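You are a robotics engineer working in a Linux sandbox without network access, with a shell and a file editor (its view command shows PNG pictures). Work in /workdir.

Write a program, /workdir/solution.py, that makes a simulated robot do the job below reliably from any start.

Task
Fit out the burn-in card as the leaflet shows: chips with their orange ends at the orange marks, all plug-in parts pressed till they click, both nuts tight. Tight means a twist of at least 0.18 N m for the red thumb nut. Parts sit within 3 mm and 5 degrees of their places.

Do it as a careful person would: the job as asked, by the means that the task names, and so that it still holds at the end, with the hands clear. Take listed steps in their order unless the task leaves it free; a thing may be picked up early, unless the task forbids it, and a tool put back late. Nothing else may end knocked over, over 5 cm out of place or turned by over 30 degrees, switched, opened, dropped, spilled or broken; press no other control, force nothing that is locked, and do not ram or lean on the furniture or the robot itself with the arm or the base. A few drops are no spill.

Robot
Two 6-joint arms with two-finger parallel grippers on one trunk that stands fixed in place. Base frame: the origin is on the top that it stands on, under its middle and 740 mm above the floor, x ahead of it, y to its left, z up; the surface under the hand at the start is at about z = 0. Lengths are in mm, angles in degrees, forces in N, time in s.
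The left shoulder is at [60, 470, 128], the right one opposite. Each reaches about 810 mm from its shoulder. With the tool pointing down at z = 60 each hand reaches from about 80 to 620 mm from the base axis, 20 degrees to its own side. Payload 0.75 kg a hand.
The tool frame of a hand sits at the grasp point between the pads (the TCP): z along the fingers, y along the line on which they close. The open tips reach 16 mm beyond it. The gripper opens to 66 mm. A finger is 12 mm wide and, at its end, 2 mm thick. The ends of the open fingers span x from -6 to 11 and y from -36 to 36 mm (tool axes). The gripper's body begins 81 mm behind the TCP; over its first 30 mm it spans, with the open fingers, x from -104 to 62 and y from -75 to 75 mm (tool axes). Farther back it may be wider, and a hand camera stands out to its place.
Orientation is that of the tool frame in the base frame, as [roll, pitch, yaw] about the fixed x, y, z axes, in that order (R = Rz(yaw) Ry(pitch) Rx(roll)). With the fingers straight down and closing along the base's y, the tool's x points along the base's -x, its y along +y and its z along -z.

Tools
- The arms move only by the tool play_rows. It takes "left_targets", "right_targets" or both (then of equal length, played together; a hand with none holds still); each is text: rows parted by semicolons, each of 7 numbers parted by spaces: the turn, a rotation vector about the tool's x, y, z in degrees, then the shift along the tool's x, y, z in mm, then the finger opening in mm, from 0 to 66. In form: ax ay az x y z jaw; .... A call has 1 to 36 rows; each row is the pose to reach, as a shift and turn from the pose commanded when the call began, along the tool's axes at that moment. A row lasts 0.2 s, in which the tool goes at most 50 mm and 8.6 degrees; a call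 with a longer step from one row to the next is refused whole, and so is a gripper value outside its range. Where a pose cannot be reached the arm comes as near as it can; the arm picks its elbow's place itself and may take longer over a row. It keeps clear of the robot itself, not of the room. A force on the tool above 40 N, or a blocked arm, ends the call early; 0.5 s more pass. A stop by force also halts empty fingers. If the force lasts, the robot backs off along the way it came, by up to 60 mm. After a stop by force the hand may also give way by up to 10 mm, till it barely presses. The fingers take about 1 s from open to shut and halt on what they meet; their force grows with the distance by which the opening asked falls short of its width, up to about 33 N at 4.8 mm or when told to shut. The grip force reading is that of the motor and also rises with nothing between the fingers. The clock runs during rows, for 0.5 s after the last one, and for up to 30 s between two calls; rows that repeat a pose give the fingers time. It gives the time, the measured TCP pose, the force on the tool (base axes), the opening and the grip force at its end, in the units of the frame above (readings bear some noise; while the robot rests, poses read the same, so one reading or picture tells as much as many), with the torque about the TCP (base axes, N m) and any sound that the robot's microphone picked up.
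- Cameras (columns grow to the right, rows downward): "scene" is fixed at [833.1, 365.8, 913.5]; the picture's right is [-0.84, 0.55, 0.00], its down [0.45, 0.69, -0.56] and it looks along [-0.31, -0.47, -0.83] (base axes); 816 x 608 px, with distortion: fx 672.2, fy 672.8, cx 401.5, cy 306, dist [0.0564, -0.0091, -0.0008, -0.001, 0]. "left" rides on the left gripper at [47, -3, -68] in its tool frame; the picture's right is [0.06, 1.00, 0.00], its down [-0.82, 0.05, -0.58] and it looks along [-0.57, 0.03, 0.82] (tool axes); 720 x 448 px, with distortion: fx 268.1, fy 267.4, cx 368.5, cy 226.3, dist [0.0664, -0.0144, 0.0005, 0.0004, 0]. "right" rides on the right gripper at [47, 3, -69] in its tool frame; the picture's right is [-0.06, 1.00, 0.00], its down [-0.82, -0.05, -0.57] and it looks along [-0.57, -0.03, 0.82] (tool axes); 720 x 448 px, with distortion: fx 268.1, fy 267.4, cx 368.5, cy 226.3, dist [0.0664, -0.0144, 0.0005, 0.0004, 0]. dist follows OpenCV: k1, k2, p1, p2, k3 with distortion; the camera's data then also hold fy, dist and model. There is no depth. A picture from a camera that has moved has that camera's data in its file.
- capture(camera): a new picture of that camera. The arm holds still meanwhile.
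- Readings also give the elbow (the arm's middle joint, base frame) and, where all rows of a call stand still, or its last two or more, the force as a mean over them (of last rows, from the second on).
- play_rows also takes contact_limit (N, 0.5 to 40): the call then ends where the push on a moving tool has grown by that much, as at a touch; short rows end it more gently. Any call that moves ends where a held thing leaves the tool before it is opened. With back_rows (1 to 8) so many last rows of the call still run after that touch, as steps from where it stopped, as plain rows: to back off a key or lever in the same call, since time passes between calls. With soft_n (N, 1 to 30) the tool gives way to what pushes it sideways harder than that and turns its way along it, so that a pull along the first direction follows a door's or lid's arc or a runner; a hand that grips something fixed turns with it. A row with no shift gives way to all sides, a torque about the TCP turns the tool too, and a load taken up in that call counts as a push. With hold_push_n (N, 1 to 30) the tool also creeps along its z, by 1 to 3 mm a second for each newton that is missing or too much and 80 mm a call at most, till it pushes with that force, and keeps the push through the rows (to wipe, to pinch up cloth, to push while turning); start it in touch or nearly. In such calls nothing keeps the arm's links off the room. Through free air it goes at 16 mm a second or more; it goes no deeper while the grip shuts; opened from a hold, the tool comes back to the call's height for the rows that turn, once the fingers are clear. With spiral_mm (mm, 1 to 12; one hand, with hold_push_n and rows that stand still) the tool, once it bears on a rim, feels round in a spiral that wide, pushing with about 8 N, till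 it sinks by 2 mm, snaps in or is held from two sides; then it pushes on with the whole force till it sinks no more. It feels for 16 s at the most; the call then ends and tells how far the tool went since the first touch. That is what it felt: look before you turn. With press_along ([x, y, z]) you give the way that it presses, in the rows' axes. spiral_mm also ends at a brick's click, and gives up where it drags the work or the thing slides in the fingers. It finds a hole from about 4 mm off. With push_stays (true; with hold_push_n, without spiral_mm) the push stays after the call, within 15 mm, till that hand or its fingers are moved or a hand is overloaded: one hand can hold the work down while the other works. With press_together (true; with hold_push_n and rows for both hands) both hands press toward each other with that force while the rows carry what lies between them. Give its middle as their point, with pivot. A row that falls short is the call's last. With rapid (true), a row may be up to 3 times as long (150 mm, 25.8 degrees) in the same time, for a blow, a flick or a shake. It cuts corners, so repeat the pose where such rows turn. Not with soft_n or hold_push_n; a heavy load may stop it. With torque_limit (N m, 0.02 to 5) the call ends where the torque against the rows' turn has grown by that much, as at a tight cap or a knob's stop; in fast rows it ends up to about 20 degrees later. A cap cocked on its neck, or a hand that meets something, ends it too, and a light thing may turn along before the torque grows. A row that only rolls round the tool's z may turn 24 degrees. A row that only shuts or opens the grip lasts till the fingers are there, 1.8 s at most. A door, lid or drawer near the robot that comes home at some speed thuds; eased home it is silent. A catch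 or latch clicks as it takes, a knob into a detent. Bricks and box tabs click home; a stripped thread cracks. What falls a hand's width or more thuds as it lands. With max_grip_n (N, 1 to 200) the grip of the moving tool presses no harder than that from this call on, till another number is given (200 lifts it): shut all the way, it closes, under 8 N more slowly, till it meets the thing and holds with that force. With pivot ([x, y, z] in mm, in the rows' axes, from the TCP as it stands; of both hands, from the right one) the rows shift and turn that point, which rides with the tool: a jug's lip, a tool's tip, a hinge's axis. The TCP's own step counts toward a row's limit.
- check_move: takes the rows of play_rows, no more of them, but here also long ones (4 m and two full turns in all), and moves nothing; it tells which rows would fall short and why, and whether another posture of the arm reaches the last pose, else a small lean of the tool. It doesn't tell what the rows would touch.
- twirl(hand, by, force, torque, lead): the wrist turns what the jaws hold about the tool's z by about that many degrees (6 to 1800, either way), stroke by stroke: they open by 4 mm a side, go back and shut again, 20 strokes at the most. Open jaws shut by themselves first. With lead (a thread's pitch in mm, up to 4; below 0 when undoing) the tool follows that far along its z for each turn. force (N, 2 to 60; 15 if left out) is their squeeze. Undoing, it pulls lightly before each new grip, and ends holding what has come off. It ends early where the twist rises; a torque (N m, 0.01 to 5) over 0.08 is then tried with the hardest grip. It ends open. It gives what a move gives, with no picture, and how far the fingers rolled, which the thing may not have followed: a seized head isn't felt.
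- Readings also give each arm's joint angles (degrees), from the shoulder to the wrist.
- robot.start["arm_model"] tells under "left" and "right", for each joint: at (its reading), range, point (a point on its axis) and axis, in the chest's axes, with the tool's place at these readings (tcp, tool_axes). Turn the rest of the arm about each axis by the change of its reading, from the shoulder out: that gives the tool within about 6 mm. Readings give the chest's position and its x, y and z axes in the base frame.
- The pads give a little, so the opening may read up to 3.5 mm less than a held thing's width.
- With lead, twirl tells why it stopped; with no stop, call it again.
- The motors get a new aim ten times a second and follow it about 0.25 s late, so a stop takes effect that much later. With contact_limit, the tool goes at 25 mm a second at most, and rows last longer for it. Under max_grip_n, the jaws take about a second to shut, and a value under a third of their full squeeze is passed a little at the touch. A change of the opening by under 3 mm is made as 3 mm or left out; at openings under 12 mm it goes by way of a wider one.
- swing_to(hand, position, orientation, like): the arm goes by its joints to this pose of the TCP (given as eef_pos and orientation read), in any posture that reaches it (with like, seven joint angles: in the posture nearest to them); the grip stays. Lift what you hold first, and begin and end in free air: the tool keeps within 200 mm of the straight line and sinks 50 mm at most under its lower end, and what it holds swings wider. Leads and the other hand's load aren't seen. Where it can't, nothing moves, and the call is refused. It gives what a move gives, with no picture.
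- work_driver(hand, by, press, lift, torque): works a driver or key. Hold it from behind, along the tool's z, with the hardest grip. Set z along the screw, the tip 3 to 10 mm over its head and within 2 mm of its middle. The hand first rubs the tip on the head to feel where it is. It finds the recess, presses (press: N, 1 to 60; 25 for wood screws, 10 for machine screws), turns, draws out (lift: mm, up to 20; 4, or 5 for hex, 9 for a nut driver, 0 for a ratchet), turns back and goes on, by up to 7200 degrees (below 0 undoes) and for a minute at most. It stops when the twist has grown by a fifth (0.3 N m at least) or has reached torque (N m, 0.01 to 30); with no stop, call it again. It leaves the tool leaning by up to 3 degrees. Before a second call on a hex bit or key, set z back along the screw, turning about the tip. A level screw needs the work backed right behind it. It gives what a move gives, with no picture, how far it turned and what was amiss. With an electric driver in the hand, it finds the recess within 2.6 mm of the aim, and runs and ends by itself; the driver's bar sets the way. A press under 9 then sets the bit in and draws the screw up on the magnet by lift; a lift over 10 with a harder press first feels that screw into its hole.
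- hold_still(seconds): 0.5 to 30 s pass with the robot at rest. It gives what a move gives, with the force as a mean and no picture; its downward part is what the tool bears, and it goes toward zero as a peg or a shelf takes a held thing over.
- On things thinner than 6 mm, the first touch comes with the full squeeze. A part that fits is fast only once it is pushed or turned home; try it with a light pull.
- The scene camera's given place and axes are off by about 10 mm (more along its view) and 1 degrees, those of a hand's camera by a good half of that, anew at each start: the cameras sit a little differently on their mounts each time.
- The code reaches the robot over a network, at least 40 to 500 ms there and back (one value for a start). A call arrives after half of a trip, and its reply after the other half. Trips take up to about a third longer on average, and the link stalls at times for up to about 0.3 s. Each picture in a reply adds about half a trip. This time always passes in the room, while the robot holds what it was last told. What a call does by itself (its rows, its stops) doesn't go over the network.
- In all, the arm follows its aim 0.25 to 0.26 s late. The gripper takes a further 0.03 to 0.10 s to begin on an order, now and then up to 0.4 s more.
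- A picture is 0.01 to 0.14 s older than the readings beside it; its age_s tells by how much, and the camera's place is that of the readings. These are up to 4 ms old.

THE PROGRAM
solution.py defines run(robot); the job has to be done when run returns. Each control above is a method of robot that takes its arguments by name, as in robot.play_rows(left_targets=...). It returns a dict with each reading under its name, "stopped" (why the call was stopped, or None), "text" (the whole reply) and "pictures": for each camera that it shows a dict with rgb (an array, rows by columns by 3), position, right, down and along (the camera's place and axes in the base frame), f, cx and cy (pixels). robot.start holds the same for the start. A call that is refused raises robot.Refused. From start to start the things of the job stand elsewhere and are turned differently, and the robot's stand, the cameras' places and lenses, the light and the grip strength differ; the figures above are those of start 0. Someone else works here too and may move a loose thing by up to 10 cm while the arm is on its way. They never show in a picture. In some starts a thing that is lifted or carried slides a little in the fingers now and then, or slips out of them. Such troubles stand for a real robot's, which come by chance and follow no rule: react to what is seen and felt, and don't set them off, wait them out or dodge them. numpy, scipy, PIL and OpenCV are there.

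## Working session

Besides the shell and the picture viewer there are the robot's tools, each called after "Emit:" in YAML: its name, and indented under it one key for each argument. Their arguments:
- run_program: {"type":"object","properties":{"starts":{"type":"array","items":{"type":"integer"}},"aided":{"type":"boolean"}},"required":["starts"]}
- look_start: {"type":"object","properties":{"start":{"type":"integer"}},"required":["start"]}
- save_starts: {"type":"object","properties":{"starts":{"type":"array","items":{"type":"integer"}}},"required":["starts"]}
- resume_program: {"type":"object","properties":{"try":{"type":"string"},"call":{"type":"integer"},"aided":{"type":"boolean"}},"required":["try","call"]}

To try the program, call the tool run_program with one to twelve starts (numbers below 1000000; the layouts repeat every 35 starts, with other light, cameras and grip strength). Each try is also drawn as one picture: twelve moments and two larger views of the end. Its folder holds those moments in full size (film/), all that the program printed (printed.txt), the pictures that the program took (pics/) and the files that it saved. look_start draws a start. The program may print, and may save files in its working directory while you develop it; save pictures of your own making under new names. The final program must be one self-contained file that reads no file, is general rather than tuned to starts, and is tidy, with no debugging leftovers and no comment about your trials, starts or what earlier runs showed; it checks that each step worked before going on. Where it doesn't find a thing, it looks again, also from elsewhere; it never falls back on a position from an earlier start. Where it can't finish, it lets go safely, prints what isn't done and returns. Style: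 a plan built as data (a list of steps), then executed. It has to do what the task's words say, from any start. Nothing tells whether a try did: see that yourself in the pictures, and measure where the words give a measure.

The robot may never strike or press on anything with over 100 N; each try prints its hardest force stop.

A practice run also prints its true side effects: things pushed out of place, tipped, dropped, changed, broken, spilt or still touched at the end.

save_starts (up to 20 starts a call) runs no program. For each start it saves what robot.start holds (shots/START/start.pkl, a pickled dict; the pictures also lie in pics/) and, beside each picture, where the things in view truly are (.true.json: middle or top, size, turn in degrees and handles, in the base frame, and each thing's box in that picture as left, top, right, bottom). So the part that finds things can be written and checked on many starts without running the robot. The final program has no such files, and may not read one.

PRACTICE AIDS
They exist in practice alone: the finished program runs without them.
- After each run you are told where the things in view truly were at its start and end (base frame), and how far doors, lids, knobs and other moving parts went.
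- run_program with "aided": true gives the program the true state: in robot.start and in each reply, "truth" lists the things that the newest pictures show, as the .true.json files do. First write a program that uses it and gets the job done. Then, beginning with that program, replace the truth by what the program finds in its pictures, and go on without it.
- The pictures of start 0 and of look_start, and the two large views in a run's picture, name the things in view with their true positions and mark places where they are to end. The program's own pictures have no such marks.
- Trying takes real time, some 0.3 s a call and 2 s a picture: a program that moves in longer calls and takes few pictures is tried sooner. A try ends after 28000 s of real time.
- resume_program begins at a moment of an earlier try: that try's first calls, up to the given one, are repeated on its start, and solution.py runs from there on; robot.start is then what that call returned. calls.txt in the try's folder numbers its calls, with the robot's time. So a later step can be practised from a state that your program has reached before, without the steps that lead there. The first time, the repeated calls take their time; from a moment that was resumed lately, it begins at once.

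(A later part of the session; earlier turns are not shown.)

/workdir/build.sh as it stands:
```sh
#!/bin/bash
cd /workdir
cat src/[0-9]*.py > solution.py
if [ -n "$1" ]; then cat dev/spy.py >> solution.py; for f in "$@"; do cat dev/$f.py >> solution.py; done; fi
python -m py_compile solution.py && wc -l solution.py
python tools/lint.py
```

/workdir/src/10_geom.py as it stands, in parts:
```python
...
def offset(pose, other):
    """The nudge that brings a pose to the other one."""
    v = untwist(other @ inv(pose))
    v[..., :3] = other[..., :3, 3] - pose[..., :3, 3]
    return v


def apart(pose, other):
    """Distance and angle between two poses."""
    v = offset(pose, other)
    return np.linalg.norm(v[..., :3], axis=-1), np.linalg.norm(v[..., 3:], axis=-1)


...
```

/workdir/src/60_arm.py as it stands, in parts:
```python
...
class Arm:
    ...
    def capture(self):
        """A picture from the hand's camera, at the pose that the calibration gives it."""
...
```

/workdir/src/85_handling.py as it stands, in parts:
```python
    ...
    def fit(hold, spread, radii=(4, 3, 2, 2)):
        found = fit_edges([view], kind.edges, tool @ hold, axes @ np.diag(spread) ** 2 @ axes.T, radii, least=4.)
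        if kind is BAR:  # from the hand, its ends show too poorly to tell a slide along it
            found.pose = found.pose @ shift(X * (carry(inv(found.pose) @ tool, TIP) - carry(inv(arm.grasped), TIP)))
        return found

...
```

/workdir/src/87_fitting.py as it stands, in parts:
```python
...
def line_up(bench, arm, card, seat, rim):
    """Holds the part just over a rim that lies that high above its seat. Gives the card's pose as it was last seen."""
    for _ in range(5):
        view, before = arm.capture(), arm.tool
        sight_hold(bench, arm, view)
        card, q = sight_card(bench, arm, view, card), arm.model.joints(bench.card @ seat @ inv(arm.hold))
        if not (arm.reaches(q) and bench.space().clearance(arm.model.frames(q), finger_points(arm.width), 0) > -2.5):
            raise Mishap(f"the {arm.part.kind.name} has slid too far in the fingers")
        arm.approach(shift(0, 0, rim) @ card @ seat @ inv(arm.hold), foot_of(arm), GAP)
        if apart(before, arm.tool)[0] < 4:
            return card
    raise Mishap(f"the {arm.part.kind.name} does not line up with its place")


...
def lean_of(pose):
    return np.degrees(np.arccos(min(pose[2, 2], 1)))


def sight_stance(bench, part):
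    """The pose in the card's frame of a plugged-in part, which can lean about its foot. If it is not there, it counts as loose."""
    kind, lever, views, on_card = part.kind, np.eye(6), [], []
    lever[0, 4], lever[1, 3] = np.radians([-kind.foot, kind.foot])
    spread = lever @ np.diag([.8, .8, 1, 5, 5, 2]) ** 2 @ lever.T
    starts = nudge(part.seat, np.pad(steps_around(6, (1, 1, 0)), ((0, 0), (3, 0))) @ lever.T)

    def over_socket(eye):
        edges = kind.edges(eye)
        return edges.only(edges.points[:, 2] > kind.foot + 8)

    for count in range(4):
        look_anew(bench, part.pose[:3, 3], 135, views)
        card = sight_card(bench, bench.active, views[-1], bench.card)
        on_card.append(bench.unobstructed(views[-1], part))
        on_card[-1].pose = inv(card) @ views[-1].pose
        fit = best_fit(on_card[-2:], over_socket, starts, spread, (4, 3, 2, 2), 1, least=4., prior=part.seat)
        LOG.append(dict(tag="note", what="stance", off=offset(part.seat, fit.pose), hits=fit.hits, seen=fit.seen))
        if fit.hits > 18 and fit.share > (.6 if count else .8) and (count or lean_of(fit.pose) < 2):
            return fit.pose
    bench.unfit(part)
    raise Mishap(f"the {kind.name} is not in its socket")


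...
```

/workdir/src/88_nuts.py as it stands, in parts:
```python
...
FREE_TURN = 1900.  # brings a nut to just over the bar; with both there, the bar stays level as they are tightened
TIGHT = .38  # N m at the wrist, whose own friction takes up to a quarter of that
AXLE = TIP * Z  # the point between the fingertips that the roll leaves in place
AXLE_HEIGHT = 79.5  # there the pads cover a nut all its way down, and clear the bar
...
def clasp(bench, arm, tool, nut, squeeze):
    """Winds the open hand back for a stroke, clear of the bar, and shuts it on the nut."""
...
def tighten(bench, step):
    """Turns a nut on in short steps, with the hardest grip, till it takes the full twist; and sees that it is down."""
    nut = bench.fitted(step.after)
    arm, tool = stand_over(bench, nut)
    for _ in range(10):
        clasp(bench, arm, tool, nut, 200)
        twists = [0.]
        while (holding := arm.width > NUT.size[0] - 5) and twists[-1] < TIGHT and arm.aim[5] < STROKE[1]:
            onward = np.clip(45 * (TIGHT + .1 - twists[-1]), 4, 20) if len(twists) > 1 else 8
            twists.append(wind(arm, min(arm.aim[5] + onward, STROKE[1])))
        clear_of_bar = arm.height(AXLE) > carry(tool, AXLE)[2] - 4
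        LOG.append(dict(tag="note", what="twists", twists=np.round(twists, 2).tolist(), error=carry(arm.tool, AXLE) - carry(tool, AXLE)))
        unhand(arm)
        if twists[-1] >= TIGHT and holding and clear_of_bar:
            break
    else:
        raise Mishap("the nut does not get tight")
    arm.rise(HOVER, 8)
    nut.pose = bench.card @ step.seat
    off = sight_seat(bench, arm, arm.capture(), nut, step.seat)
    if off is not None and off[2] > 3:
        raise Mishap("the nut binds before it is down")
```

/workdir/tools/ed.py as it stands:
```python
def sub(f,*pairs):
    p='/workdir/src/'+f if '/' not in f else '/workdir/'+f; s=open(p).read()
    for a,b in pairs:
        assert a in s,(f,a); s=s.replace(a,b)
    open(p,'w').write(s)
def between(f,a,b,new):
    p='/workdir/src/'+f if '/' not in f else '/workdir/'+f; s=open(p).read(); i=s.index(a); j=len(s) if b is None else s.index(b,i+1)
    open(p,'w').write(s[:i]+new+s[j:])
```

```bash
cd /workdir; cp -r src src_bak030; cd tools; cat > e_.py <<'EOF'
from ed import *
sub('87_fitting.py',
("    for _ in range(5):\n        view, before = arm.capture(), arm.tool","    for tries in range(5):\n        view, before = arm.capture(), arm.tool"),
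("if apart(before, arm.tool)[0] < 4:","if apart(before, arm.tool)[0] < 4 + tries:"),
("""        if fit.hits > 18 and fit.share > (.6 if count else .8) and (count or lean_of(fit.pose) < 2):
""","""        sure = fit.share > .6 if count else fit.share > .8 and lean_of(fit.pose) < 2
        if sure and fit.hits > 18 and offset(part.seat, fit.pose)[2] < 1.8:
"""))
sub('88_nuts.py',
("TIGHT = .38  # N m at the wrist, whose own friction takes up to a quarter of that\n",
 "TWISTS = (.5,) * 3 + (.38,) * 7  # N m at the wrist, its friction included, for each stroke: a weak grip slips below the higher\n"),
("    for _ in range(10):\n        clasp(bench, arm, tool, nut, 200)","    for tight in TWISTS:\n        clasp(bench, arm, tool, nut, 200)"),
("twists[-1] < TIGHT and","twists[-1] < tight and"),
("np.clip(45 * (TIGHT + .1 - twists[-1]), 4, 20)","np.clip(45 * (.48 - twists[-1]), 4, 20)"),
("twists[-1] >= TIGHT and","twists[-1] >= tight and"))
EOF
python e_.py; cd ..; grep -n TIGHT src/*.py; cat src/80_bench.py; ./build.sh full; cat drops.txt; ls resume.txt; df -h /workdir | tail -1
```

```text
# ---------------------------------------------------------------- the workplace

LEVEL = np.cos(np.radians(4))


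class Bench:
    """The robot and all that it knows about its table. The card's pose anchors the frame of every measurement."""

    def __init__(self, robot):
        self.robot = robot
        self.arms = {side: Arm(robot, side) for side in ("left", "right")}
        self.card = self.leaflet = self.table = self.scene_pose = self.active = None
        self.trays, self.parts, self.fixtures = [], [], []
        self.lost = []  # where parts have gone missing
        self.card_lost = False
        self.done = set()  # names of steps

    def space(self, without=None):
        solids = card_solids(self.card) + leaflet_solids(self.leaflet) + self.fixtures
        solids += [solid for tray in self.trays for solid in tray_solids(*tray)]
        solids += [part.solid() for part in self.parts if part is not without]
        ring = carry(turn(2, np.arange(0, 360, 30)), [X])[:, 0]
        bases = [arm.model.base()[:3, 3] * (1, 1, 0) + radius * ring + top * Z
                 for arm in self.arms.values() for radius, top in ((104, 25), (78, 170))]
        return Space(solids, bases)

    def places(self, part, anyhow=False):
        """Poses in which a part can be set down for a new grasp: on flat ground, with room around it."""
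        kind, (x, y), space = part.kind, self.card[:2, 3], self.space(part)
        rests = [np.eye(4)]
        if kind is not BAR and (anyhow or not kind.squat or part.pose[2, 2] < -.5):
            rests += [turn(axis, angle) for axis in range(1 + anyhow) for angle in (90, -90)]
        room, count, spacing = (20, 300, 15) if kind is BAR else (kind.size[:2].max() / 2 + 13, 20, 70)
        poses = resting_poses(kind, space.open_spots((x - 220, y - 400), (x + 120, y + 400), room, count, spacing), rests)
        poses = poses[space.above(carry(poses, kind.rims.only(slice(None, None, 3)).points), 9) > -9.5]
        return (poses[:100, None] @ kind.equals[:2]).reshape(-1, 4, 4) if kind is BAR else poses

    def seats(self, kind):
        """The poses in which a part would stand if it fell into one of its free places, either way round."""
        seats = [shift(0, 0, step.rim / 2 * (step.action is plug_in)) @ self.card @ step.seat @ turn(2, yaw)
                 for step in PLAN if step.kind is kind and step.name not in self.done for yaw in (0, 180)]
        return np.reshape(seats, (-1, 4, 4))

    def fitted(self, site):
        for part in self.parts:
            if part.site == site:
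                return part
        raise Mishap(f"nothing is fitted at {site}")

    def forget(self, part):
        """Notes that a part is no longer where it was."""
        self.parts.remove(part)
        self.done.discard(part.site)
        self.lost.append(part.pose[:3, 3])

    def unfit(self, part):
        """Notes that a part does not sit on the card as it should."""
        self.done.discard(part.site)
        part.site, part.oriented = None, False

    def retrying(self):
        """Whether something has gone wrong in the step at hand."""
        return any(arm.shunned for arm in self.arms.values())

    def note_done(self, name):
        self.done.add(name)
        for arm in self.arms.values():
            arm.shunned = []

    def note_mishap(self):
        if self.active:
            self.active.shunned.append(self.active.q)

    def move_card(self, pose):
        """Notes that the card stands elsewhere now, with all that is on it."""
        for part in self.parts:
            if self.on_card(part.pose[:3, 3]):
                part.pose = level(pose) @ inv(self.card) @ part.pose
        self.card = level(pose)

    def find_card_again(self):
        self.use(None)
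        fit = find_card(self.scene(), .4)
        if fit is None:
            raise Mishap("the card is not to be seen")
        self.move_card(fit.pose)
        self.card_lost = False

    def clear_view(self):
        """Lifts both hands off the table's middle before anything on it is known."""
        for arm in self.arms.values():
            arm.aim = arm.q - 8 * SHOULDER
            arm.regain_aim()
            arm.travel(arm.parked, Space([block(shift(250, 0, 100), (300, 700, 200))]))

    def scene(self):
        view = View(self.robot.capture(camera="scene")["pictures"]["scene"])
        view.pose = view.pose if self.scene_pose is None else self.scene_pose
        return view

    def take_bearings(self):
        view = self.scene()
        fit = find_card(view, .55)
        if fit is None:
            raise Mishap("the card is not to be seen")
        sight = fit.pose[:3, 3] - view.eye
        self.card = level(shift(-sight * fit.pose[2, 3] / sight[2]) @ fit.pose)
        view.pose = self.scene_pose = self.card @ inv(fit.pose) @ view.pose
        self.leaflet, self.trays, self.table = find_leaflet(view), find_trays(view), find_table(view, self.card)
        if self.leaflet is None:
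            raise Mishap("the leaflet is not to be seen")

    def use(self, side):
        """Gives one arm the table to itself, or parks both."""
        for arm in self.arms.values():
            if arm.side != side and not arm.parks(arm.q):
                arm.travel(arm.parked, self.space())
        if side and self.arms[side] is not self.active:
            self.arms[side].aim_known = False  # a stop of either arm resets the aims of both
        self.active = self.arms.get(side)
        return self.active

    def learn_fingers(self, arm, view):
        """Finds where the camera sits on the hand."""
        edges = finger_edges(view.opening)
        bare = view.unmasked(arm.model.mount())
        starts = shift(steps_around(6) if not arm.model.finger_sights else np.zeros((1, 3)))
        radii = (3, 2) if arm.model.finger_sights else (16, 10, 6, 4, 3, 2)
        fit = best_fit([bare], lambda eye: edges, starts, [6, 6, 6, .6, .6, .6], radii, .9, least=6., prior=np.eye(4))
        if fit.hits >= 48:
            arm.model.add_fingers(bare, fit)
            arm.place_view(view)

    def learn_card(self, arm, view):
        """Improves an arm's calibration by a picture of the card. Gives the fit, or None where it is poor."""
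        known = len(arm.model.card_sights)
        turns = steps_around(3, (3, 3, 0) if known < 2 else (1, 1, 0) if known < 6 else (0, 0, 0))
        starts = [view.pose @ twist([0, 0, 0, *step]) @ inv(view.pose) @ self.card for step in turns]
        radii, spread = ((14, 10, 6, 4, 3, 2, 2), [30, 30, 30, 6, 6, 6]) if known < 6 else ((5, 3, 2, 2), [4, 4, 4, 1, 1, 1])
        fit = best_fit([view], card_edges, starts, spread, radii, .8)
        if fit.share < .65 or fit.hits < 60:
            return None
        arm.model.add_card(view.q, view, fit, self.card)
        arm.place_view(view)
        return fit

    def calibrate(self, side, count=9):
        """Shows the card to a hand's camera from postures that differ as much as they can."""
        arm, space = self.use(side), self.space()
        target = carry(self.card, (0, 40 * np.sign(arm.shoulder[1]), BOARD_Z))
        visited = []
        while len(arm.model.card_sights) < count:
            if len(visited) > 2 * count:
                raise Mishap(f"the {side} camera does not make out the card")
            settled = len(arm.model.card_sights) >= 3
            options = [arm.viewpoints(target, distance, (0, 15, 30, 45), space, 25 if settled else 55)
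                       for distance in (200, 260, 330)]
            q, sights = (np.vstack(column) for column in zip(*options))
            novelty = np.min([np.linalg.norm((q - old) * (2, 2, 1, 1, 1, .4), axis=1) for old in visited], 0) if visited else 0
            visited.append(q[np.argmax(novelty * (.3 + settled) - 60 * sights[:, 2] - .15 * np.abs(q - arm.q).max(1))])
            arm.travel(visited[-1], space, OPEN if len(visited) % 3 else 30., 20 if settled else 45)
            view = arm.capture()
            self.learn_fingers(arm, view)
            self.learn_card(arm, view)

    def floor(self, point):
        """The height of the card, the tray or the table under a point."""
        in_tray = any((np.abs(carry(inv(pose), point))[:2] < np.array(size) / 2).all() for pose, size in self.trays)
        return BOARD_Z if self.on_card(point) else TRAY_FLOOR * in_tray

    def on_card(self, point):
        return (np.abs(carry(inv(self.card), point)) < np.array(CARD_SIZE) / 2)[:2].all()

    def on_table(self, point):
        """Whether a loose part may be at a point: not off the table, nor on the leaflet or an arm's base."""
        leaflet = carry(inv(self.leaflet), point)
        return (cv2.pointPolygonTest(self.table, tuple(point[:2]), True) > -5 and not (leaflet[0] < 0 and abs(leaflet[1]) < 210)
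                and all(np.linalg.norm((point - arm.model.base()[:3, 3])[:2]) > 95 for arm in self.arms.values()))

    def unexplained(self, view):
        """A picture without the known things that might pass for a part. Whatever has colour may lie on a socket."""
        walls = tray_solids(self.card, CARD_SIZE[:2], BOARD_Z)[:4]
        marks = [block(self.card @ shift(MARK[0], y, BOARD_Z), (*MARK[1:], 0)) for y in CHANNELS]
        known = walls + marks + self.fixtures + [part.solid() for part in self.parts] + [np.vstack(leaflet_solids(self.leaflet))]
        view = view.without(known, 2)
        view.free &= view.without(card_solids(self.card)[1:], 2).free | (view.likeness("drab") < 30)
        return view

    def unobstructed(self, view, part):
        """A picture without the things that may hide a part, or blend with it."""
        middle, foot = part.pose[:3, 3], part.solid()[:, 2].min()
        solids = [np.vstack(leaflet_solids(self.leaflet))]
        if not self.on_card(middle) and self.on_card(view.at_height(view.project(middle * (1, 1, 0)), BOARD_Z)):
            solids.append(card_solids(self.card)[0])
        for other in self.parts:
            nearer = np.linalg.norm(other.pose[:3, 3] - view.eye) < np.linalg.norm(middle - view.eye)
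            if other is not part and other.pose[2, 3] > foot and (nearer or other.kind.colour == part.kind.colour):
                solids.append(other.solid())
        return view.without(solids)

    def missing(self):
        """How many parts of each kind are neither in sight nor in a hand."""
        known = [part.kind for part in self.parts] + [arm.part.kind for arm in self.arms.values() if arm.part]
        return {kind: kind.count - known.count(kind) for kind in KINDS if known.count(kind) < kind.count}

    def at_rest(self, kind, pose):
        """A measured pose, set level on the table or a tray if it nearly is so."""
        up, floor = upward(pose), self.floor(pose[:3, 3])
        if kind.flips and pose[2, 2] < -.5:
            pose = pose @ turn(0, 180)
        lowest = kind.solid(pose)[:, 2].min()
        if up[2] < LEVEL or kind is BAR:
            return shift(0, 0, max(0, -lowest)) @ pose
        pose = nudge(pose, [0, 0, 0, *np.degrees(np.cross(up, Z))])
        return kind.set_on(pose, floor) if lowest < floor + 2.5 else pose
2843 solution.py
undefined {} attrs {'ravel': 725}
unused []
{}
/dev/vda        252G  5.2G   76G   7% /ls: cannot access 'resume.txt': No such file or directory
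```

Emit:
run_program:
  starts: [107,113,120,121,123,125,126,130,133,134,135,111]
  aided: true

```text
start 107: the program ran to its end; ended at 3822 s after 2396 calls; force stops 0; side effects: none; picture: runs/031_start107/film.png
truly, at the start (base frame, mm): burn-in card middle [425.0, -20.0, 46.0], turned 90.0 degrees; heat sink middle [417.0, -408.0, 22.0], turned 138.0 degrees; heat sink middle [459.0, -307.0, 22.0], turned -130.0 degrees; heat sink middle [609.0, -253.0, 21.0], turned -85.0 degrees; heat sink middle [445.0, -226.0, 22.0], turned 90.0 degrees; clamp bar middle [334.0, 317.0, 21.0], turned 87.0 degrees; chip carrier middle [530.0, -421.0, 16.0], turned 90.0 degrees; chip carrier middle [530.0, -357.0, 16.0], turned 90.0 degrees; chip carrier middle [530.0, -293.0, 16.0], turned 90.0 degrees; chip carrier middle [372.0, -235.0, 16.0], turned -53.0 degrees; yellow load module middle [257.0, -407.0, 9.0], turned -129.0 degrees; red load module middle [227.0, -242.0, 9.0], turned -4.0 degrees; white load module middle [199.0, -317.0, 9.0], turned -69.0 degrees; blue load module middle [340.0, -388.0, 17.0], turned -69.0 degrees; orange fuse holder middle [546.0, 189.0, 15.0], turned 41.0 degrees; orange fuse holder middle [572.0, 273.0, 15.0], turned 5.0 degrees
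truly, at the end (base frame, mm): burn-in card middle [473.0, -48.0, 46.0], turned 71.0 degrees; heat sink middle [444.0, 40.0, 48.0], turned -109.0 degrees; heat sink middle [415.0, -49.0, 48.0], turned -109.0 degrees; heat sink middle [429.0, -7.0, 48.0], turned 71.0 degrees; heat sink middle [397.0, -101.0, 48.0], turned 71.0 degrees; clamp bar middle [421.0, -31.0, 70.0], turned -109.0 degrees; yellow load module middle [456.0, -122.0, 39.0], turned 72.0 degrees; red load module middle [473.0, -75.0, 39.0], turned -109.0 degrees; white load module middle [489.0, -27.0, 39.0], turned -108.0 degrees; blue load module middle [504.0, 20.0, 39.0], turned -108.0 degrees; orange fuse holder middle [502.0, -163.0, 38.0], turned -108.0 degrees; orange fuse holder middle [515.0, -124.0, 38.0], turned -109.0 degrees; black shorting plug middle [531.0, -77.0, 38.0], turned -108.0 degrees; black shorting plug middle [545.0, -36.0, 38.0], turned 72.0 degrees; grey relay middle [563.0, 20.0, 42.0], turned 71.0 degrees; red thumb nut middle [383.0, -143.0, 81.0], turned 108.0 degrees
362  of U3 the right arm was  6 (right hand): the held thing left the tool;
860  studs the clamp bar does not go down at the studs
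1011 S2 a part is not where it was
1358 2 down the card is not where it was
ok [] calls 2396 sim 3821 real 5486 cpu 332

start 113: the program ran to its end; ended at 3062 s after 1767 calls; force stops 0; side effects: none; picture: runs/031_start113/film.png
truly, at the start (base frame, mm): burn-in card middle [425.0, -20.0, 46.0], turned 90.0 degrees; heat sink middle [515.0, -320.0, 22.0], turned -71.0 degrees; heat sink middle [593.0, -329.0, 25.0], turned 107.0 degrees; heat sink middle [347.0, -437.0, 22.0], turned 20.0 degrees; heat sink middle [599.0, -440.0, 25.0], turned -52.0 degrees; clamp bar middle [330.0, 290.0, 21.0], turned 90.0 degrees; chip carrier middle [536.0, -383.0, 16.0], turned 29.0 degrees; chip carrier middle [458.0, -385.0, 16.0], turned -69.0 degrees; chip carrier middle [378.0, -269.0, 16.0], turned -105.0 degrees; chip carrier middle [482.0, -263.0, 16.0], turned -62.0 degrees; yellow load module middle [210.0, -253.0, 9.0], turned 31.0 degrees; red load module middle [348.0, -341.0, 17.0], turned -47.0 degrees; white load module middle [324.0, -287.0, 17.0], turned -154.0 degrees; blue load module middle [262.0, -274.0, 9.0], turned -5.0 degrees; orange fuse holder middle [573.0, 290.0, 15.0], turned 74.0 degrees; orange fuse holder middle [568.0, 169.0, 15.0], turned 173.0 degrees
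truly, at the end (base frame, mm): burn-in card middle [425.0, -20.0, 46.0], turned 90.0 degrees; heat sink middle [370.0, -96.0, 48.0], turned 90.0 degrees; heat sink middle [369.0, -46.0, 48.0], turned 90.0 degrees; heat sink middle [371.0, 5.0, 48.0], turned 90.0 degrees; heat sink middle [370.0, 55.0, 48.0], turned 90.0 degrees; clamp bar middle [370.0, -21.0, 67.0], turned -90.0 degrees; chip carrier middle [370.0, 5.0, 32.0], turned 90.0 degrees; chip carrier middle [370.0, -95.0, 32.0], turned 90.0 degrees; chip carrier middle [370.0, -45.0, 32.0], turned 90.0 degrees; yellow load module middle [433.0, -95.0, 39.0], turned 90.0 degrees; red load module middle [433.0, -45.0, 39.0], turned 90.0 degrees; white load module middle [434.0, 4.0, 39.0], turned -90.0 degrees; blue load module middle [434.0, 55.0, 39.0], turned -91.0 degrees; orange fuse holder middle [489.0, -79.0, 38.0], turned -90.0 degrees; orange fuse holder middle [489.0, -121.0, 38.0], turned -91.0 degrees; black shorting plug middle [489.0, -29.0, 38.0], turned 89.0 degrees
ok [] calls 1767 sim 3061 real 4511 cpu 250

start 120: the program ran to its end; ended at 3254 s after 1839 calls; force stops 3, the hardest at 48 N; side effects: none; picture: runs/031_start120/film.png
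truly, at the start (base frame, mm): burn-in card middle [475.0, -170.0, 46.0], turned 90.0 degrees; heat sink middle [513.0, -569.0, 22.0], turned 90.0 degrees; heat sink middle [639.0, -388.0, 22.0], turned -5.0 degrees; heat sink middle [495.0, -437.0, 22.0], turned 156.0 degrees; heat sink middle [513.0, -371.0, 22.0], turned 90.0 degrees; clamp bar middle [404.0, 152.0, 21.0], turned 95.0 degrees; chip carrier middle [598.0, -566.0, 16.0], turned 90.0 degrees; chip carrier middle [598.0, -502.0, 16.0], turned 90.0 degrees; chip carrier middle [589.0, -446.0, 16.0], turned 142.0 degrees; chip carrier middle [584.0, -392.0, 16.0], turned 64.0 degrees; yellow load module middle [399.0, -396.0, 17.0], turned -38.0 degrees; red load module middle [387.0, -480.0, 17.0], turned -32.0 degrees; white load module middle [385.0, -555.0, 17.0], turned -78.0 degrees; blue load module middle [329.0, -388.0, 9.0], turned 102.0 degrees; orange fuse holder middle [649.0, 65.0, 15.0], turned 29.0 degrees; orange fuse holder middle [522.0, 46.0, 15.0], turned 166.0 degrees
truly, at the end (base frame, mm): burn-in card middle [475.0, -170.0, 46.0], turned 90.0 degrees; heat sink middle [419.0, -95.0, 48.0], turned -90.0 degrees; heat sink middle [419.0, -145.0, 48.0], turned 90.0 degrees; heat sink middle [419.0, -195.0, 48.0], turned -90.0 degrees; heat sink middle [419.0, -244.0, 48.0], turned 90.0 degrees; clamp bar middle [420.0, -170.0, 67.0], turned 90.0 degrees; yellow load module middle [483.0, -245.0, 39.0], turned 90.0 degrees; red load module middle [483.0, -195.0, 39.0], turned 90.0 degrees; white load module middle [483.0, -145.0, 39.0], turned -90.0 degrees; blue load module middle [483.0, -95.0, 39.0], turned -90.0 degrees; orange fuse holder middle [539.0, -228.0, 38.0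], turned -90.0 degrees; orange fuse holder middle [539.0, -270.0, 38.0], turned -91.0 degrees; black shorting plug middle [539.0, -178.0, 38.0], turned -90.0 degrees; black shorting plug middle [538.0, -136.0, 38.0], turned -90.0 degrees; grey relay middle [539.0, -76.0, 42.0], turned 89.0 degrees; red thumb nut middle [420.0, -288.0, 80.0], turned -137.0 degrees
ok [] calls 1839 sim 3253 real 5022 cpu 303

start 121: the program ran to its end; ended at 3483 s after 2138 calls; force stops 0; side effects: none; picture: runs/031_start121/film.png
truly, at the start (base frame, mm): burn-in card middle [475.0, -70.0, 46.0], turned 90.0 degrees; heat sink middle [435.0, -365.0, 22.0], turned -89.0 degrees; heat sink middle [501.0, -431.0, 22.0], turned 90.0 degrees; heat sink middle [562.0, -351.0, 22.0], turned -37.0 degrees; heat sink middle [615.0, -272.0, 25.0], turned -4.0 degrees; clamp bar middle [383.0, 264.0, 21.0], turned 87.0 degrees; chip carrier middle [586.0, -495.0, 16.0], turned 90.0 degrees; chip carrier middle [586.0, -431.0, 16.0], turned 90.0 degrees; chip carrier middle [514.0, -507.0, 16.0], turned -44.0 degrees; chip carrier middle [465.0, -481.0, 16.0], turned -171.0 degrees; yellow load module middle [265.0, -333.0, 9.0], turned -93.0 degrees; red load module middle [402.0, -312.0, 17.0], turned 17.0 degrees; white load module middle [291.0, -404.0, 9.0], turned -64.0 degrees; blue load module middle [372.0, -455.0, 17.0], turned 1.0 degrees; orange fuse holder middle [628.0, 302.0, 15.0], turned -132.0 degrees; orange fuse holder middle [609.0, 210.0, 15.0], turned 52.0 degrees
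truly, at the end (base frame, mm): burn-in card middle [474.0, -70.0, 46.0], turned 90.0 degrees; heat sink middle [419.0, -145.0, 48.0], turned -90.0 degrees; heat sink middle [419.0, 5.0, 48.0], turned 90.0 degrees; heat sink middle [419.0, -44.0, 48.0], turned 90.0 degrees; heat sink middle [420.0, -94.0, 48.0], turned 90.0 degrees; clamp bar middle [419.0, -70.0, 67.0], turned -90.0 degrees; chip carrier middle [419.0, 5.0, 32.0], turned 90.0 degrees; chip carrier middle [419.0, -145.0, 32.0], turned 90.0 degrees; chip carrier middle [419.0, -95.0, 32.0], turned 90.0 degrees; yellow load module middle [483.0, -145.0, 39.0], turned 90.0 degrees; red load module middle [483.0, -95.0, 39.0], turned -90.0 degrees; white load module middle [482.0, -45.0, 39.0], turned -90.0 degrees; blue load module middle [482.0, 5.0, 39.0], turned -89.0 degrees; orange fuse holder middle [538.0, -128.0, 38.0], turned -90.0 degrees; orange fuse holder middle [538.0, -170.0, 38.0], turned -91.0 degrees; black shorting plug middle [539.0, -78.0, 38.0], turned -90.0 degrees
ok [] calls 2138 sim 3483 real 5207 cpu 308

start 123: the program ran to its end; ended at 3850 s after 2095 calls; force stops 0; side effects: none; picture: runs/031_start123/film.png
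truly, at the start (base frame, mm): burn-in card middle [475.0, -70.0, 46.0], turned 90.0 degrees; heat sink middle [486.0, -482.0, 22.0], turned -46.0 degrees; heat sink middle [510.0, -411.0, 22.0], turned 93.0 degrees; heat sink middle [442.0, -401.0, 22.0], turned -148.0 degrees; heat sink middle [571.0, -522.0, 22.0], turned 168.0 degrees; clamp bar middle [372.0, 250.0, 21.0], turned 91.0 degrees; chip carrier middle [457.0, -333.0, 16.0], turned 75.0 degrees; chip carrier middle [587.0, -324.0, 16.0], turned -26.0 degrees; chip carrier middle [637.0, -333.0, 16.0], turned -5.0 degrees; chip carrier middle [592.0, -259.0, 16.0], turned -85.0 degrees; yellow load module middle [388.0, -408.0, 17.0], turned -33.0 degrees; red load module middle [316.0, -372.0, 9.0], turned -114.0 degrees; white load module middle [380.0, -317.0, 17.0], turned -65.0 degrees; blue load module middle [210.0, -318.0, 9.0], turned 92.0 degrees; orange fuse holder middle [594.0, 335.0, 15.0], turned 29.0 degrees; orange fuse holder middle [598.0, 373.0, 15.0], turned -172.0 degrees
truly, at the end (base frame, mm): burn-in card middle [474.0, -71.0, 46.0], turned 90.0 degrees; heat sink middle [420.0, -45.0, 48.0], turned 90.0 degrees; heat sink middle [419.0, -96.0, 48.0], turned 90.0 degrees; heat sink middle [419.0, -146.0, 48.0], turned -90.0 degrees; heat sink middle [419.0, 4.0, 48.0], turned -90.0 degrees; clamp bar middle [419.0, -71.0, 67.0], turned -90.0 degrees; yellow load module middle [482.0, -146.0, 39.0], turned 90.0 degrees; red load module middle [482.0, -96.0, 39.0], turned -90.0 degrees; white load module middle [483.0, -46.0, 39.0], turned 90.0 degrees; blue load module middle [483.0, 4.0, 39.0], turned -90.0 degrees; orange fuse holder middle [538.0, -171.0, 38.0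], turned -90.0 degrees; orange fuse holder middle [538.0, -129.0, 38.0], turned 89.0 degrees; black shorting plug middle [539.0, -79.0, 38.0], turned -91.0 degrees; black shorting plug middle [539.0, -37.0, 38.0], turned -91.0 degrees; grey relay middle [539.0, 23.0, 42.0], turned -89.0 degrees; red thumb nut middle [419.0, -189.0, 80.0], turned -136.0 degrees
1679 K1 the relay is not where it was
1743 K1 the relay is not where it was
ok [] calls 2095 sim 3849 real 5495 cpu 416

start 125: the program ran to its end; ended at 3831 s after 1864 calls; force stops 0; side effects: none; picture: runs/031_start125/film.png
truly, at the start (base frame, mm): burn-in card middle [475.0, -170.0, 46.0], turned 90.0 degrees; heat sink middle [421.0, -577.0, 22.0], turned -88.0 degrees; heat sink middle [478.0, -444.0, 22.0], turned 28.0 degrees; heat sink middle [643.0, -450.0, 25.0], turned -120.0 degrees; heat sink middle [495.0, -376.0, 22.0], turned 90.0 degrees; clamp bar middle [376.0, 196.0, 21.0], turned 85.0 degrees; chip carrier middle [518.0, -554.0, 16.0], turned -81.0 degrees; chip carrier middle [551.0, -502.0, 16.0], turned -19.0 degrees; chip carrier middle [618.0, -518.0, 16.0], turned 149.0 degrees; chip carrier middle [614.0, -364.0, 16.0], turned 171.0 degrees; yellow load module middle [209.0, -402.0, 9.0], turned 71.0 degrees; red load module middle [373.0, -540.0, 17.0], turned 178.0 degrees; white load module middle [282.0, -519.0, 9.0], turned -24.0 degrees; blue load module middle [271.0, -467.0, 9.0], turned -91.0 degrees; orange fuse holder middle [435.0, 265.0, 15.0], turned -46.0 degrees; orange fuse holder middle [522.0, 98.0, 15.0], turned -64.0 degrees
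truly, at the end (base frame, mm): burn-in card middle [474.0, -170.0, 46.0], turned 90.0 degrees; heat sink middle [419.0, -96.0, 48.0], turned -90.0 degrees; heat sink middle [419.0, -195.0, 48.0], turned 90.0 degrees; heat sink middle [419.0, -145.0, 48.0], turned -90.0 degrees; heat sink middle [419.0, -245.0, 48.0], turned 90.0 degrees; clamp bar middle [419.0, -171.0, 67.0], turned 90.0 degrees; chip carrier middle [419.0, -95.0, 32.0], turned 90.0 degrees; yellow load module middle [482.0, -245.0, 39.0], turned 90.0 degrees; red load module middle [482.0, -195.0, 39.0], turned 90.0 degrees; white load module middle [482.0, -145.0, 39.0], turned 90.0 degrees; blue load module middle [482.0, -95.0, 39.0], turned -89.0 degrees; orange fuse holder middle [538.0, -228.0, 38.0], turned 90.0 degrees; orange fuse holder middle [538.0, -270.0, 39.0], turned -89.0 degrees; black shorting plug middle [538.0, -178.0, 38.0], turned 90.0 degrees; black shorting plug middle [538.0, -136.0, 38.0], turned 90.0 degrees; grey relay middle [538.0, -76.0, 42.0], turned 90.0 degrees
ok [] calls 1864 sim 3831 real 5532 cpu 368

start 126: the program ran to its end; ended at 1560 s after 978 calls; force stops 1, the hardest at 40 N; side effects: none; picture: runs/031_start126/film.png
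truly, at the start (base frame, mm): burn-in card middle [475.0, -120.0, 46.0], turned 90.0 degrees; heat sink middle [499.0, -543.0, 22.0], turned 89.0 degrees; heat sink middle [500.0, -477.0, 22.0], turned 89.0 degrees; heat sink middle [647.0, -468.0, 25.0], turned 117.0 degrees; heat sink middle [487.0, -380.0, 22.0], turned -12.0 degrees; clamp bar middle [383.0, 201.0, 21.0], turned 91.0 degrees; chip carrier middle [617.0, -540.0, 16.0], turned -77.0 degrees; chip carrier middle [559.0, -467.0, 16.0], turned -137.0 degrees; chip carrier middle [621.0, -404.0, 16.0], turned 138.0 degrees; chip carrier middle [562.0, -401.0, 16.0], turned -27.0 degrees; yellow load module middle [304.0, -415.0, 9.0], turned -156.0 degrees; red load module middle [415.0, -466.0, 17.0], turned -68.0 degrees; white load module middle [390.0, -357.0, 17.0], turned -27.0 degrees; blue load module middle [378.0, -441.0, 17.0], turned 73.0 degrees; orange fuse holder middle [448.0, 215.0, 15.0], turned -18.0 degrees; orange fuse holder middle [424.0, 318.0, 15.0], turned 159.0 degrees
truly, at the end (base frame, mm): burn-in card middle [475.0, -120.0, 46.0], turned 90.0 degrees; heat sink middle [420.0, -45.0, 48.0], turned -91.0 degrees; heat sink middle [420.0, -146.0, 48.0], turned -90.0 degrees; heat sink middle [420.0, -95.0, 48.0], turned -90.0 degrees; heat sink middle [420.0, -195.0, 48.0], turned 90.0 degrees; clamp bar middle [421.0, -121.0, 67.0], turned -90.0 degrees; yellow load module middle [304.0, -415.0, 9.0], turned -156.0 degrees; red load module middle [415.0, -466.0, 17.0], turned -85.0 degrees; white load module middle [390.0, -357.0, 17.0], turned -34.0 degrees; blue load module middle [378.0, -441.0, 17.0], turned 98.0 degrees; orange fuse holder middle [448.0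, 214.0, 15.0], turned -18.0 degrees; orange fuse holder middle [424.0, 318.0, 15.0], turned 159.0 degrees; black shorting plug middle [624.0, 268.0, 15.0], turned -129.0 degrees; black shorting plug middle [544.0, 284.0, 15.0], turned -115.0 degrees; grey relay middle [512.0, 113.0, 19.0], turned 158.0 degrees; red thumb nut middle [308.0, 278.0, 8.0], turned 105.0 degrees
527  studs the left arm was  7 (left hand): the force on the tool passed it
532  studs the left arm did not get where it was sent
694  studs the left arm cannot reach that far
833 S1 no hand can get at the thumb nut
870 S1 no hand can get at the thumb nut
904 S1 no hand can get at the thumb nut
937 S1 no hand can get at the thumb nut
977 1 down nothing is fitted at S1
977 1 down nothing is fitted at S1
977 1 down nothing is fitted at S1
977 1 down nothing is fitted at S1
FAILED ['S1', 'run the nut at S1 down'] calls 978 sim 1559 real 2780 cpu 251

start 130: the program ran to its end; ended at 2863 s after 1740 calls; force stops 0; side effects: none; picture: runs/031_start130/film.png
truly, at the start (base frame, mm): burn-in card middle [425.0, -20.0, 46.0], turned 90.0 degrees; heat sink middle [401.0, -424.0, 22.0], turned -4.0 degrees; heat sink middle [473.0, -246.0, 22.0], turned -115.0 degrees; heat sink middle [407.0, -303.0, 22.0], turned 69.0 degrees; heat sink middle [469.0, -434.0, 22.0], turned 133.0 degrees; clamp bar middle [335.0, 302.0, 21.0], turned 88.0 degrees; chip carrier middle [587.0, -420.0, 16.0], turned 32.0 degrees; chip carrier middle [553.0, -360.0, 16.0], turned 93.0 degrees; chip carrier middle [577.0, -309.0, 16.0], turned 152.0 degrees; chip carrier middle [547.0, -233.0, 16.0], turned 93.0 degrees; yellow load module middle [352.0, -305.0, 17.0], turned 95.0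 degrees; red load module middle [265.0, -297.0, 9.0], turned 133.0 degrees; white load module middle [183.0, -367.0, 9.0], turned -179.0 degrees; blue load module middle [340.0, -252.0, 17.0], turned -61.0 degrees; orange fuse holder middle [401.0, 400.0, 15.0], turned 93.0 degrees; orange fuse holder middle [457.0, 408.0, 15.0], turned 27.0 degrees
truly, at the end (base frame, mm): burn-in card middle [425.0, -20.0, 46.0], turned 90.0 degrees; heat sink middle [370.0, 4.0, 48.0], turned 90.0 degrees; heat sink middle [370.0, -95.0, 48.0], turned -90.0 degrees; heat sink middle [370.0, -45.0, 48.0], turned 90.0 degrees; heat sink middle [370.0, 55.0, 48.0], turned -90.0 degrees; clamp bar middle [370.0, -21.0, 67.0], turned -90.0 degrees; yellow load module middle [433.0, -95.0, 39.0], turned 90.0 degrees; red load module middle [433.0, -45.0, 39.0], turned 90.0 degrees; white load module middle [433.0, 5.0, 39.0], turned -90.0 degrees; blue load module middle [433.0, 55.0, 39.0], turned -91.0 degrees; orange fuse holder middle [488.0, -120.0, 38.0], turned 90.0 degrees; orange fuse holder middle [489.0, -79.0, 39.0], turned -90.0 degrees; black shorting plug middle [489.0, -28.0, 38.0], turned 91.0 degrees; black shorting plug middle [489.0, 13.0, 38.0], turned 91.0 degrees; grey relay middle [489.0, 74.0, 42.0], turned 90.0 degrees; red thumb nut middle [370.0, -138.0, 80.0], turned 105.0 degrees
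ok [] calls 1740 sim 2862 real 4579 cpu 309

start 133: the program ran to its end; ended at 3394 s after 1888 calls; force stops 0; side effects: none; picture: runs/031_start133/film.png
truly, at the start (base frame, mm): burn-in card middle [475.0, -70.0, 46.0], turned 90.0 degrees; heat sink middle [435.0, -495.0, 22.0], turned 144.0 degrees; heat sink middle [646.0, -390.0, 25.0], turned -122.0 degrees; heat sink middle [646.0, -501.0, 25.0], turned 59.0 degrees; heat sink middle [487.0, -298.0, 22.0], turned 1.0 degrees; clamp bar middle [402.0, 245.0, 21.0], turned 94.0 degrees; chip carrier middle [540.0, -476.0, 16.0], turned -50.0 degrees; chip carrier middle [540.0, -315.0, 16.0], turned 174.0 degrees; chip carrier middle [587.0, -373.0, 16.0], turned 88.0 degrees; chip carrier middle [470.0, -409.0, 16.0], turned 0.0 degrees; yellow load module middle [417.0, -370.0, 22.0], turned 88.0 degrees; red load module middle [267.0, -348.0, 9.0], turned -70.0 degrees; white load module middle [419.0, -310.0, 22.0], turned 88.0 degrees; blue load module middle [401.0, -409.0, 17.0], turned -147.0 degrees; orange fuse holder middle [472.0, 326.0, 15.0], turned 109.0 degrees; orange fuse holder middle [461.0, 187.0, 15.0], turned 62.0 degrees
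truly, at the end (base frame, mm): burn-in card middle [478.0, -73.0, 46.0], turned 90.0 degrees; heat sink middle [423.0, -47.0, 48.0], turned -90.0 degrees; heat sink middle [422.0, -98.0, 48.0], turned -91.0 degrees; heat sink middle [423.0, 2.0, 48.0], turned 90.0 degrees; heat sink middle [422.0, -147.0, 48.0], turned 90.0 degrees; clamp bar middle [422.0, -73.0, 67.0], turned -91.0 degrees; yellow load module middle [485.0, -148.0, 39.0], turned 90.0 degrees; red load module middle [486.0, -98.0, 39.0], turned -91.0 degrees; white load module middle [486.0, -48.0, 39.0], turned 90.0 degrees; blue load module middle [486.0, 2.0, 39.0], turned -91.0 degrees; orange fuse holder middle [541.0, -132.0, 38.0], turned -91.0 degrees; orange fuse holder middle [541.0, -174.0, 38.0], turned 89.0 degrees; black shorting plug middle [542.0, -82.0, 38.0], turned -91.0 degrees; black shorting plug middle [542.0, -40.0, 38.0], turned 91.0 degrees; grey relay middle [542.0, 20.0, 42.0], turned 89.0 degrees; red thumb nut middle [422.0, -191.0, 80.0], turned 47.0 degrees
ok [] calls 1888 sim 3394 real 5063 cpu 282

start 134: the program ran to its end; ended at 3316 s after 1777 calls; force stops 0; side effects: none; picture: runs/031_start134/film.png
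truly, at the start (base frame, mm): burn-in card middle [475.0, -170.0, 46.0], turned 90.0 degrees; heat sink middle [495.0, -574.0, 22.0], turned 90.0 degrees; heat sink middle [658.0, -464.0, 22.0], turned -104.0 degrees; heat sink middle [469.0, -447.0, 22.0], turned 71.0 degrees; heat sink middle [596.0, -371.0, 22.0], turned 59.0 degrees; clamp bar middle [409.0, 155.0, 21.0], turned 89.0 degrees; chip carrier middle [606.0, -558.0, 16.0], turned -91.0 degrees; chip carrier middle [574.0, -451.0, 16.0], turned -166.0 degrees; chip carrier middle [398.0, -581.0, 16.0], turned 84.0 degrees; chip carrier middle [530.0, -519.0, 16.0], turned -125.0 degrees; yellow load module middle [397.0, -500.0, 17.0], turned 24.0 degrees; red load module middle [377.0, -446.0, 17.0], turned -143.0 degrees; white load module middle [410.0, -385.0, 22.0], turned 90.0 degrees; blue load module middle [292.0, -458.0, 9.0], turned 172.0 degrees; orange fuse holder middle [561.0, 44.0, 15.0], turned 127.0 degrees; orange fuse holder middle [514.0, 105.0, 15.0], turned 109.0 degrees
truly, at the end (base frame, mm): burn-in card middle [475.0, -170.0, 46.0], turned 90.0 degrees; heat sink middle [420.0, -95.0, 48.0], turned -90.0 degrees; heat sink middle [419.0, -146.0, 48.0], turned -90.0 degrees; heat sink middle [419.0, -245.0, 48.0], turned 90.0 degrees; heat sink middle [420.0, -195.0, 48.0], turned 90.0 degrees; clamp bar middle [419.0, -170.0, 67.0], turned -90.0 degrees; yellow load module middle [483.0, -245.0, 39.0], turned 90.0 degrees; red load module middle [483.0, -195.0, 39.0], turned 90.0 degrees; white load module middle [483.0, -145.0, 39.0], turned 91.0 degrees; blue load module middle [483.0, -95.0, 39.0], turned -91.0 degrees; orange fuse holder middle [539.0, -270.0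, 38.0], turned -91.0 degrees; orange fuse holder middle [539.0, -228.0, 38.0], turned -91.0 degrees; black shorting plug middle [539.0, -178.0, 38.0], turned -90.0 degrees; black shorting plug middle [539.0, -136.0, 38.0], turned -90.0 degrees; grey relay middle [539.0, -76.0, 42.0], turned 90.0 degrees; red thumb nut middle [420.0, -288.0, 80.0], turned -42.0 degrees
ok [] calls 1777 sim 3315 real 4893 cpu 274

start 135: the program ran to its end; ended at 2025 s after 1173 calls; force stops 0; side effects: none; picture: runs/031_start135/film.png
truly, at the start (base frame, mm): burn-in card middle [475.0, -170.0, 46.0], turned 90.0 degrees; heat sink middle [478.0, -554.0, 22.0], turned 150.0 degrees; heat sink middle [456.0, -465.0, 22.0], turned -101.0 degrees; heat sink middle [552.0, -388.0, 22.0], turned 101.0 degrees; heat sink middle [486.0, -362.0, 22.0], turned -115.0 degrees; clamp bar middle [380.0, 150.0, 21.0], turned 90.0 degrees; chip carrier middle [586.0, -619.0, 8.0], turned -62.0 degrees; chip carrier middle [594.0, -513.0, 16.0], turned 180.0 degrees; chip carrier middle [597.0, -447.0, 16.0], turned 159.0 degrees; chip carrier middle [614.0, -365.0, 16.0], turned 56.0 degrees; yellow load module middle [396.0, -435.0, 17.0], turned 51.0 degrees; red load module middle [189.0, -400.0, 9.0], turned -165.0 degrees; white load module middle [328.0, -393.0, 9.0], turned -13.0 degrees; blue load module middle [392.0, -493.0, 17.0], turned -86.0 degrees; orange fuse holder middle [525.0, 117.0, 15.0], turned 93.0 degrees; orange fuse holder middle [484.0, 88.0, 15.0], turned -76.0 degrees
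truly, at the end (base frame, mm): burn-in card middle [475.0, -170.0, 46.0], turned 90.0 degrees; heat sink middle [420.0, -95.0, 48.0], turned -91.0 degrees; heat sink middle [420.0, -145.0, 48.0], turned -90.0 degrees; heat sink middle [420.0, -195.0, 48.0], turned 90.0 degrees; heat sink middle [421.0, -245.0, 48.0], turned -90.0 degrees; clamp bar middle [420.0, -169.0, 67.0], turned 90.0 degrees; yellow load module middle [483.0, -244.0, 39.0], turned 90.0 degrees; red load module middle [174.0, -392.0, 9.0], turned -158.0 degrees; white load module middle [328.0, -393.0, 9.0], turned -13.0 degrees; blue load module middle [392.0, -493.0, 17.0], turned -86.0 degrees; orange fuse holder middle [525.0, 117.0, 15.0], turned 93.0 degrees; orange fuse holder middle [484.0, 88.0, 15.0], turned -76.0 degrees; black shorting plug middle [502.0, 175.0, 15.0], turned -179.0 degrees; black shorting plug middle [548.0, 233.0, 15.0], turned -29.0 degrees; grey relay middle [430.0, 141.0, 19.0], turned -117.0 degrees; red thumb nut middle [420.0, -287.0, 80.0], turned -28.0 degrees
105 U1 the fingers did not close on the chip as they should
110 U1 the chip is not where it was
1144 R2 the fingers did not close on the red load module as they should
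1152 R2 the right arm did not get where it was sent
1160 R2 the right arm did not get where it was sent
1168 R2 the right arm did not get where it was sent
1169 eck R2 nothing is fitted at R2
1170 eck R2 nothing is fitted at R2
1170 eck R2 nothing is fitted at R2
1170 eck R2 nothing is fitted at R2
FAILED ['R2', 'check R2'] calls 1173 sim 2024 real 3329 cpu 269

start 111: the program ran to its end; ended at 3369 s after 2076 calls; force stops 0; side effects: none; picture: runs/031_start111/film.png
truly, at the start (base frame, mm): burn-in card middle [475.0, -120.0, 46.0], turned 90.0 degrees; heat sink middle [522.0, -551.0, 25.0], turned 21.0 degrees; heat sink middle [504.0, -390.0, 22.0], turned 52.0 degrees; heat sink middle [657.0, -370.0, 21.0], turned 91.0 degrees; heat sink middle [495.0, -326.0, 22.0], turned 90.0 degrees; clamp bar middle [392.0, 212.0, 21.0], turned 89.0 degrees; chip carrier middle [594.0, -464.0, 16.0], turned -37.0 degrees; chip carrier middle [498.0, -453.0, 16.0], turned 46.0 degrees; chip carrier middle [628.0, -529.0, 17.0], turned 19.0 degrees; chip carrier middle [576.0, -356.0, 16.0], turned 26.0 degrees; yellow load module middle [379.0, -402.0, 17.0], turned 61.0 degrees; red load module middle [405.0, -482.0, 17.0], turned 118.0 degrees; white load module middle [396.0, -354.0, 17.0], turned 43.0 degrees; blue load module middle [247.0, -392.0, 9.0], turned -7.0 degrees; orange fuse holder middle [552.0, 308.0, 15.0], turned 154.0 degrees; orange fuse holder middle [574.0, 126.0, 15.0], turned -111.0 degrees
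truly, at the end (base frame, mm): burn-in card middle [475.0, -120.0, 46.0], turned 90.0 degrees; heat sink middle [419.0, -45.0, 48.0], turned 90.0 degrees; heat sink middle [420.0, -145.0, 48.0], turned 90.0 degrees; heat sink middle [420.0, -95.0, 48.0], turned -90.0 degrees; heat sink middle [420.0, -195.0, 48.0], turned 90.0 degrees; clamp bar middle [419.0, -120.0, 67.0], turned -90.0 degrees; yellow load module middle [483.0, -195.0, 39.0], turned 90.0 degrees; red load module middle [483.0, -145.0, 39.0], turned 90.0 degrees; white load module middle [483.0, -95.0, 39.0], turned -91.0 degrees; blue load module middle [483.0, -45.0, 39.0], turned -91.0 degrees; orange fuse holder middle [539.0, -178.0, 38.0], turned -91.0 degrees; orange fuse holder middle [539.0, -220.0, 38.0], turned -90.0 degrees; black shorting plug middle [539.0, -128.0, 38.0], turned -90.0 degrees; black shorting plug middle [539.0, -86.0, 38.0], turned -89.0 degrees; grey relay middle [539.0, -26.0, 43.0], turned 90.0 degrees; red thumb nut middle [420.0, -238.0, 80.0], turned -75.0 degrees
ok [] calls 2076 sim 3369 real 5062 cpu 332
```

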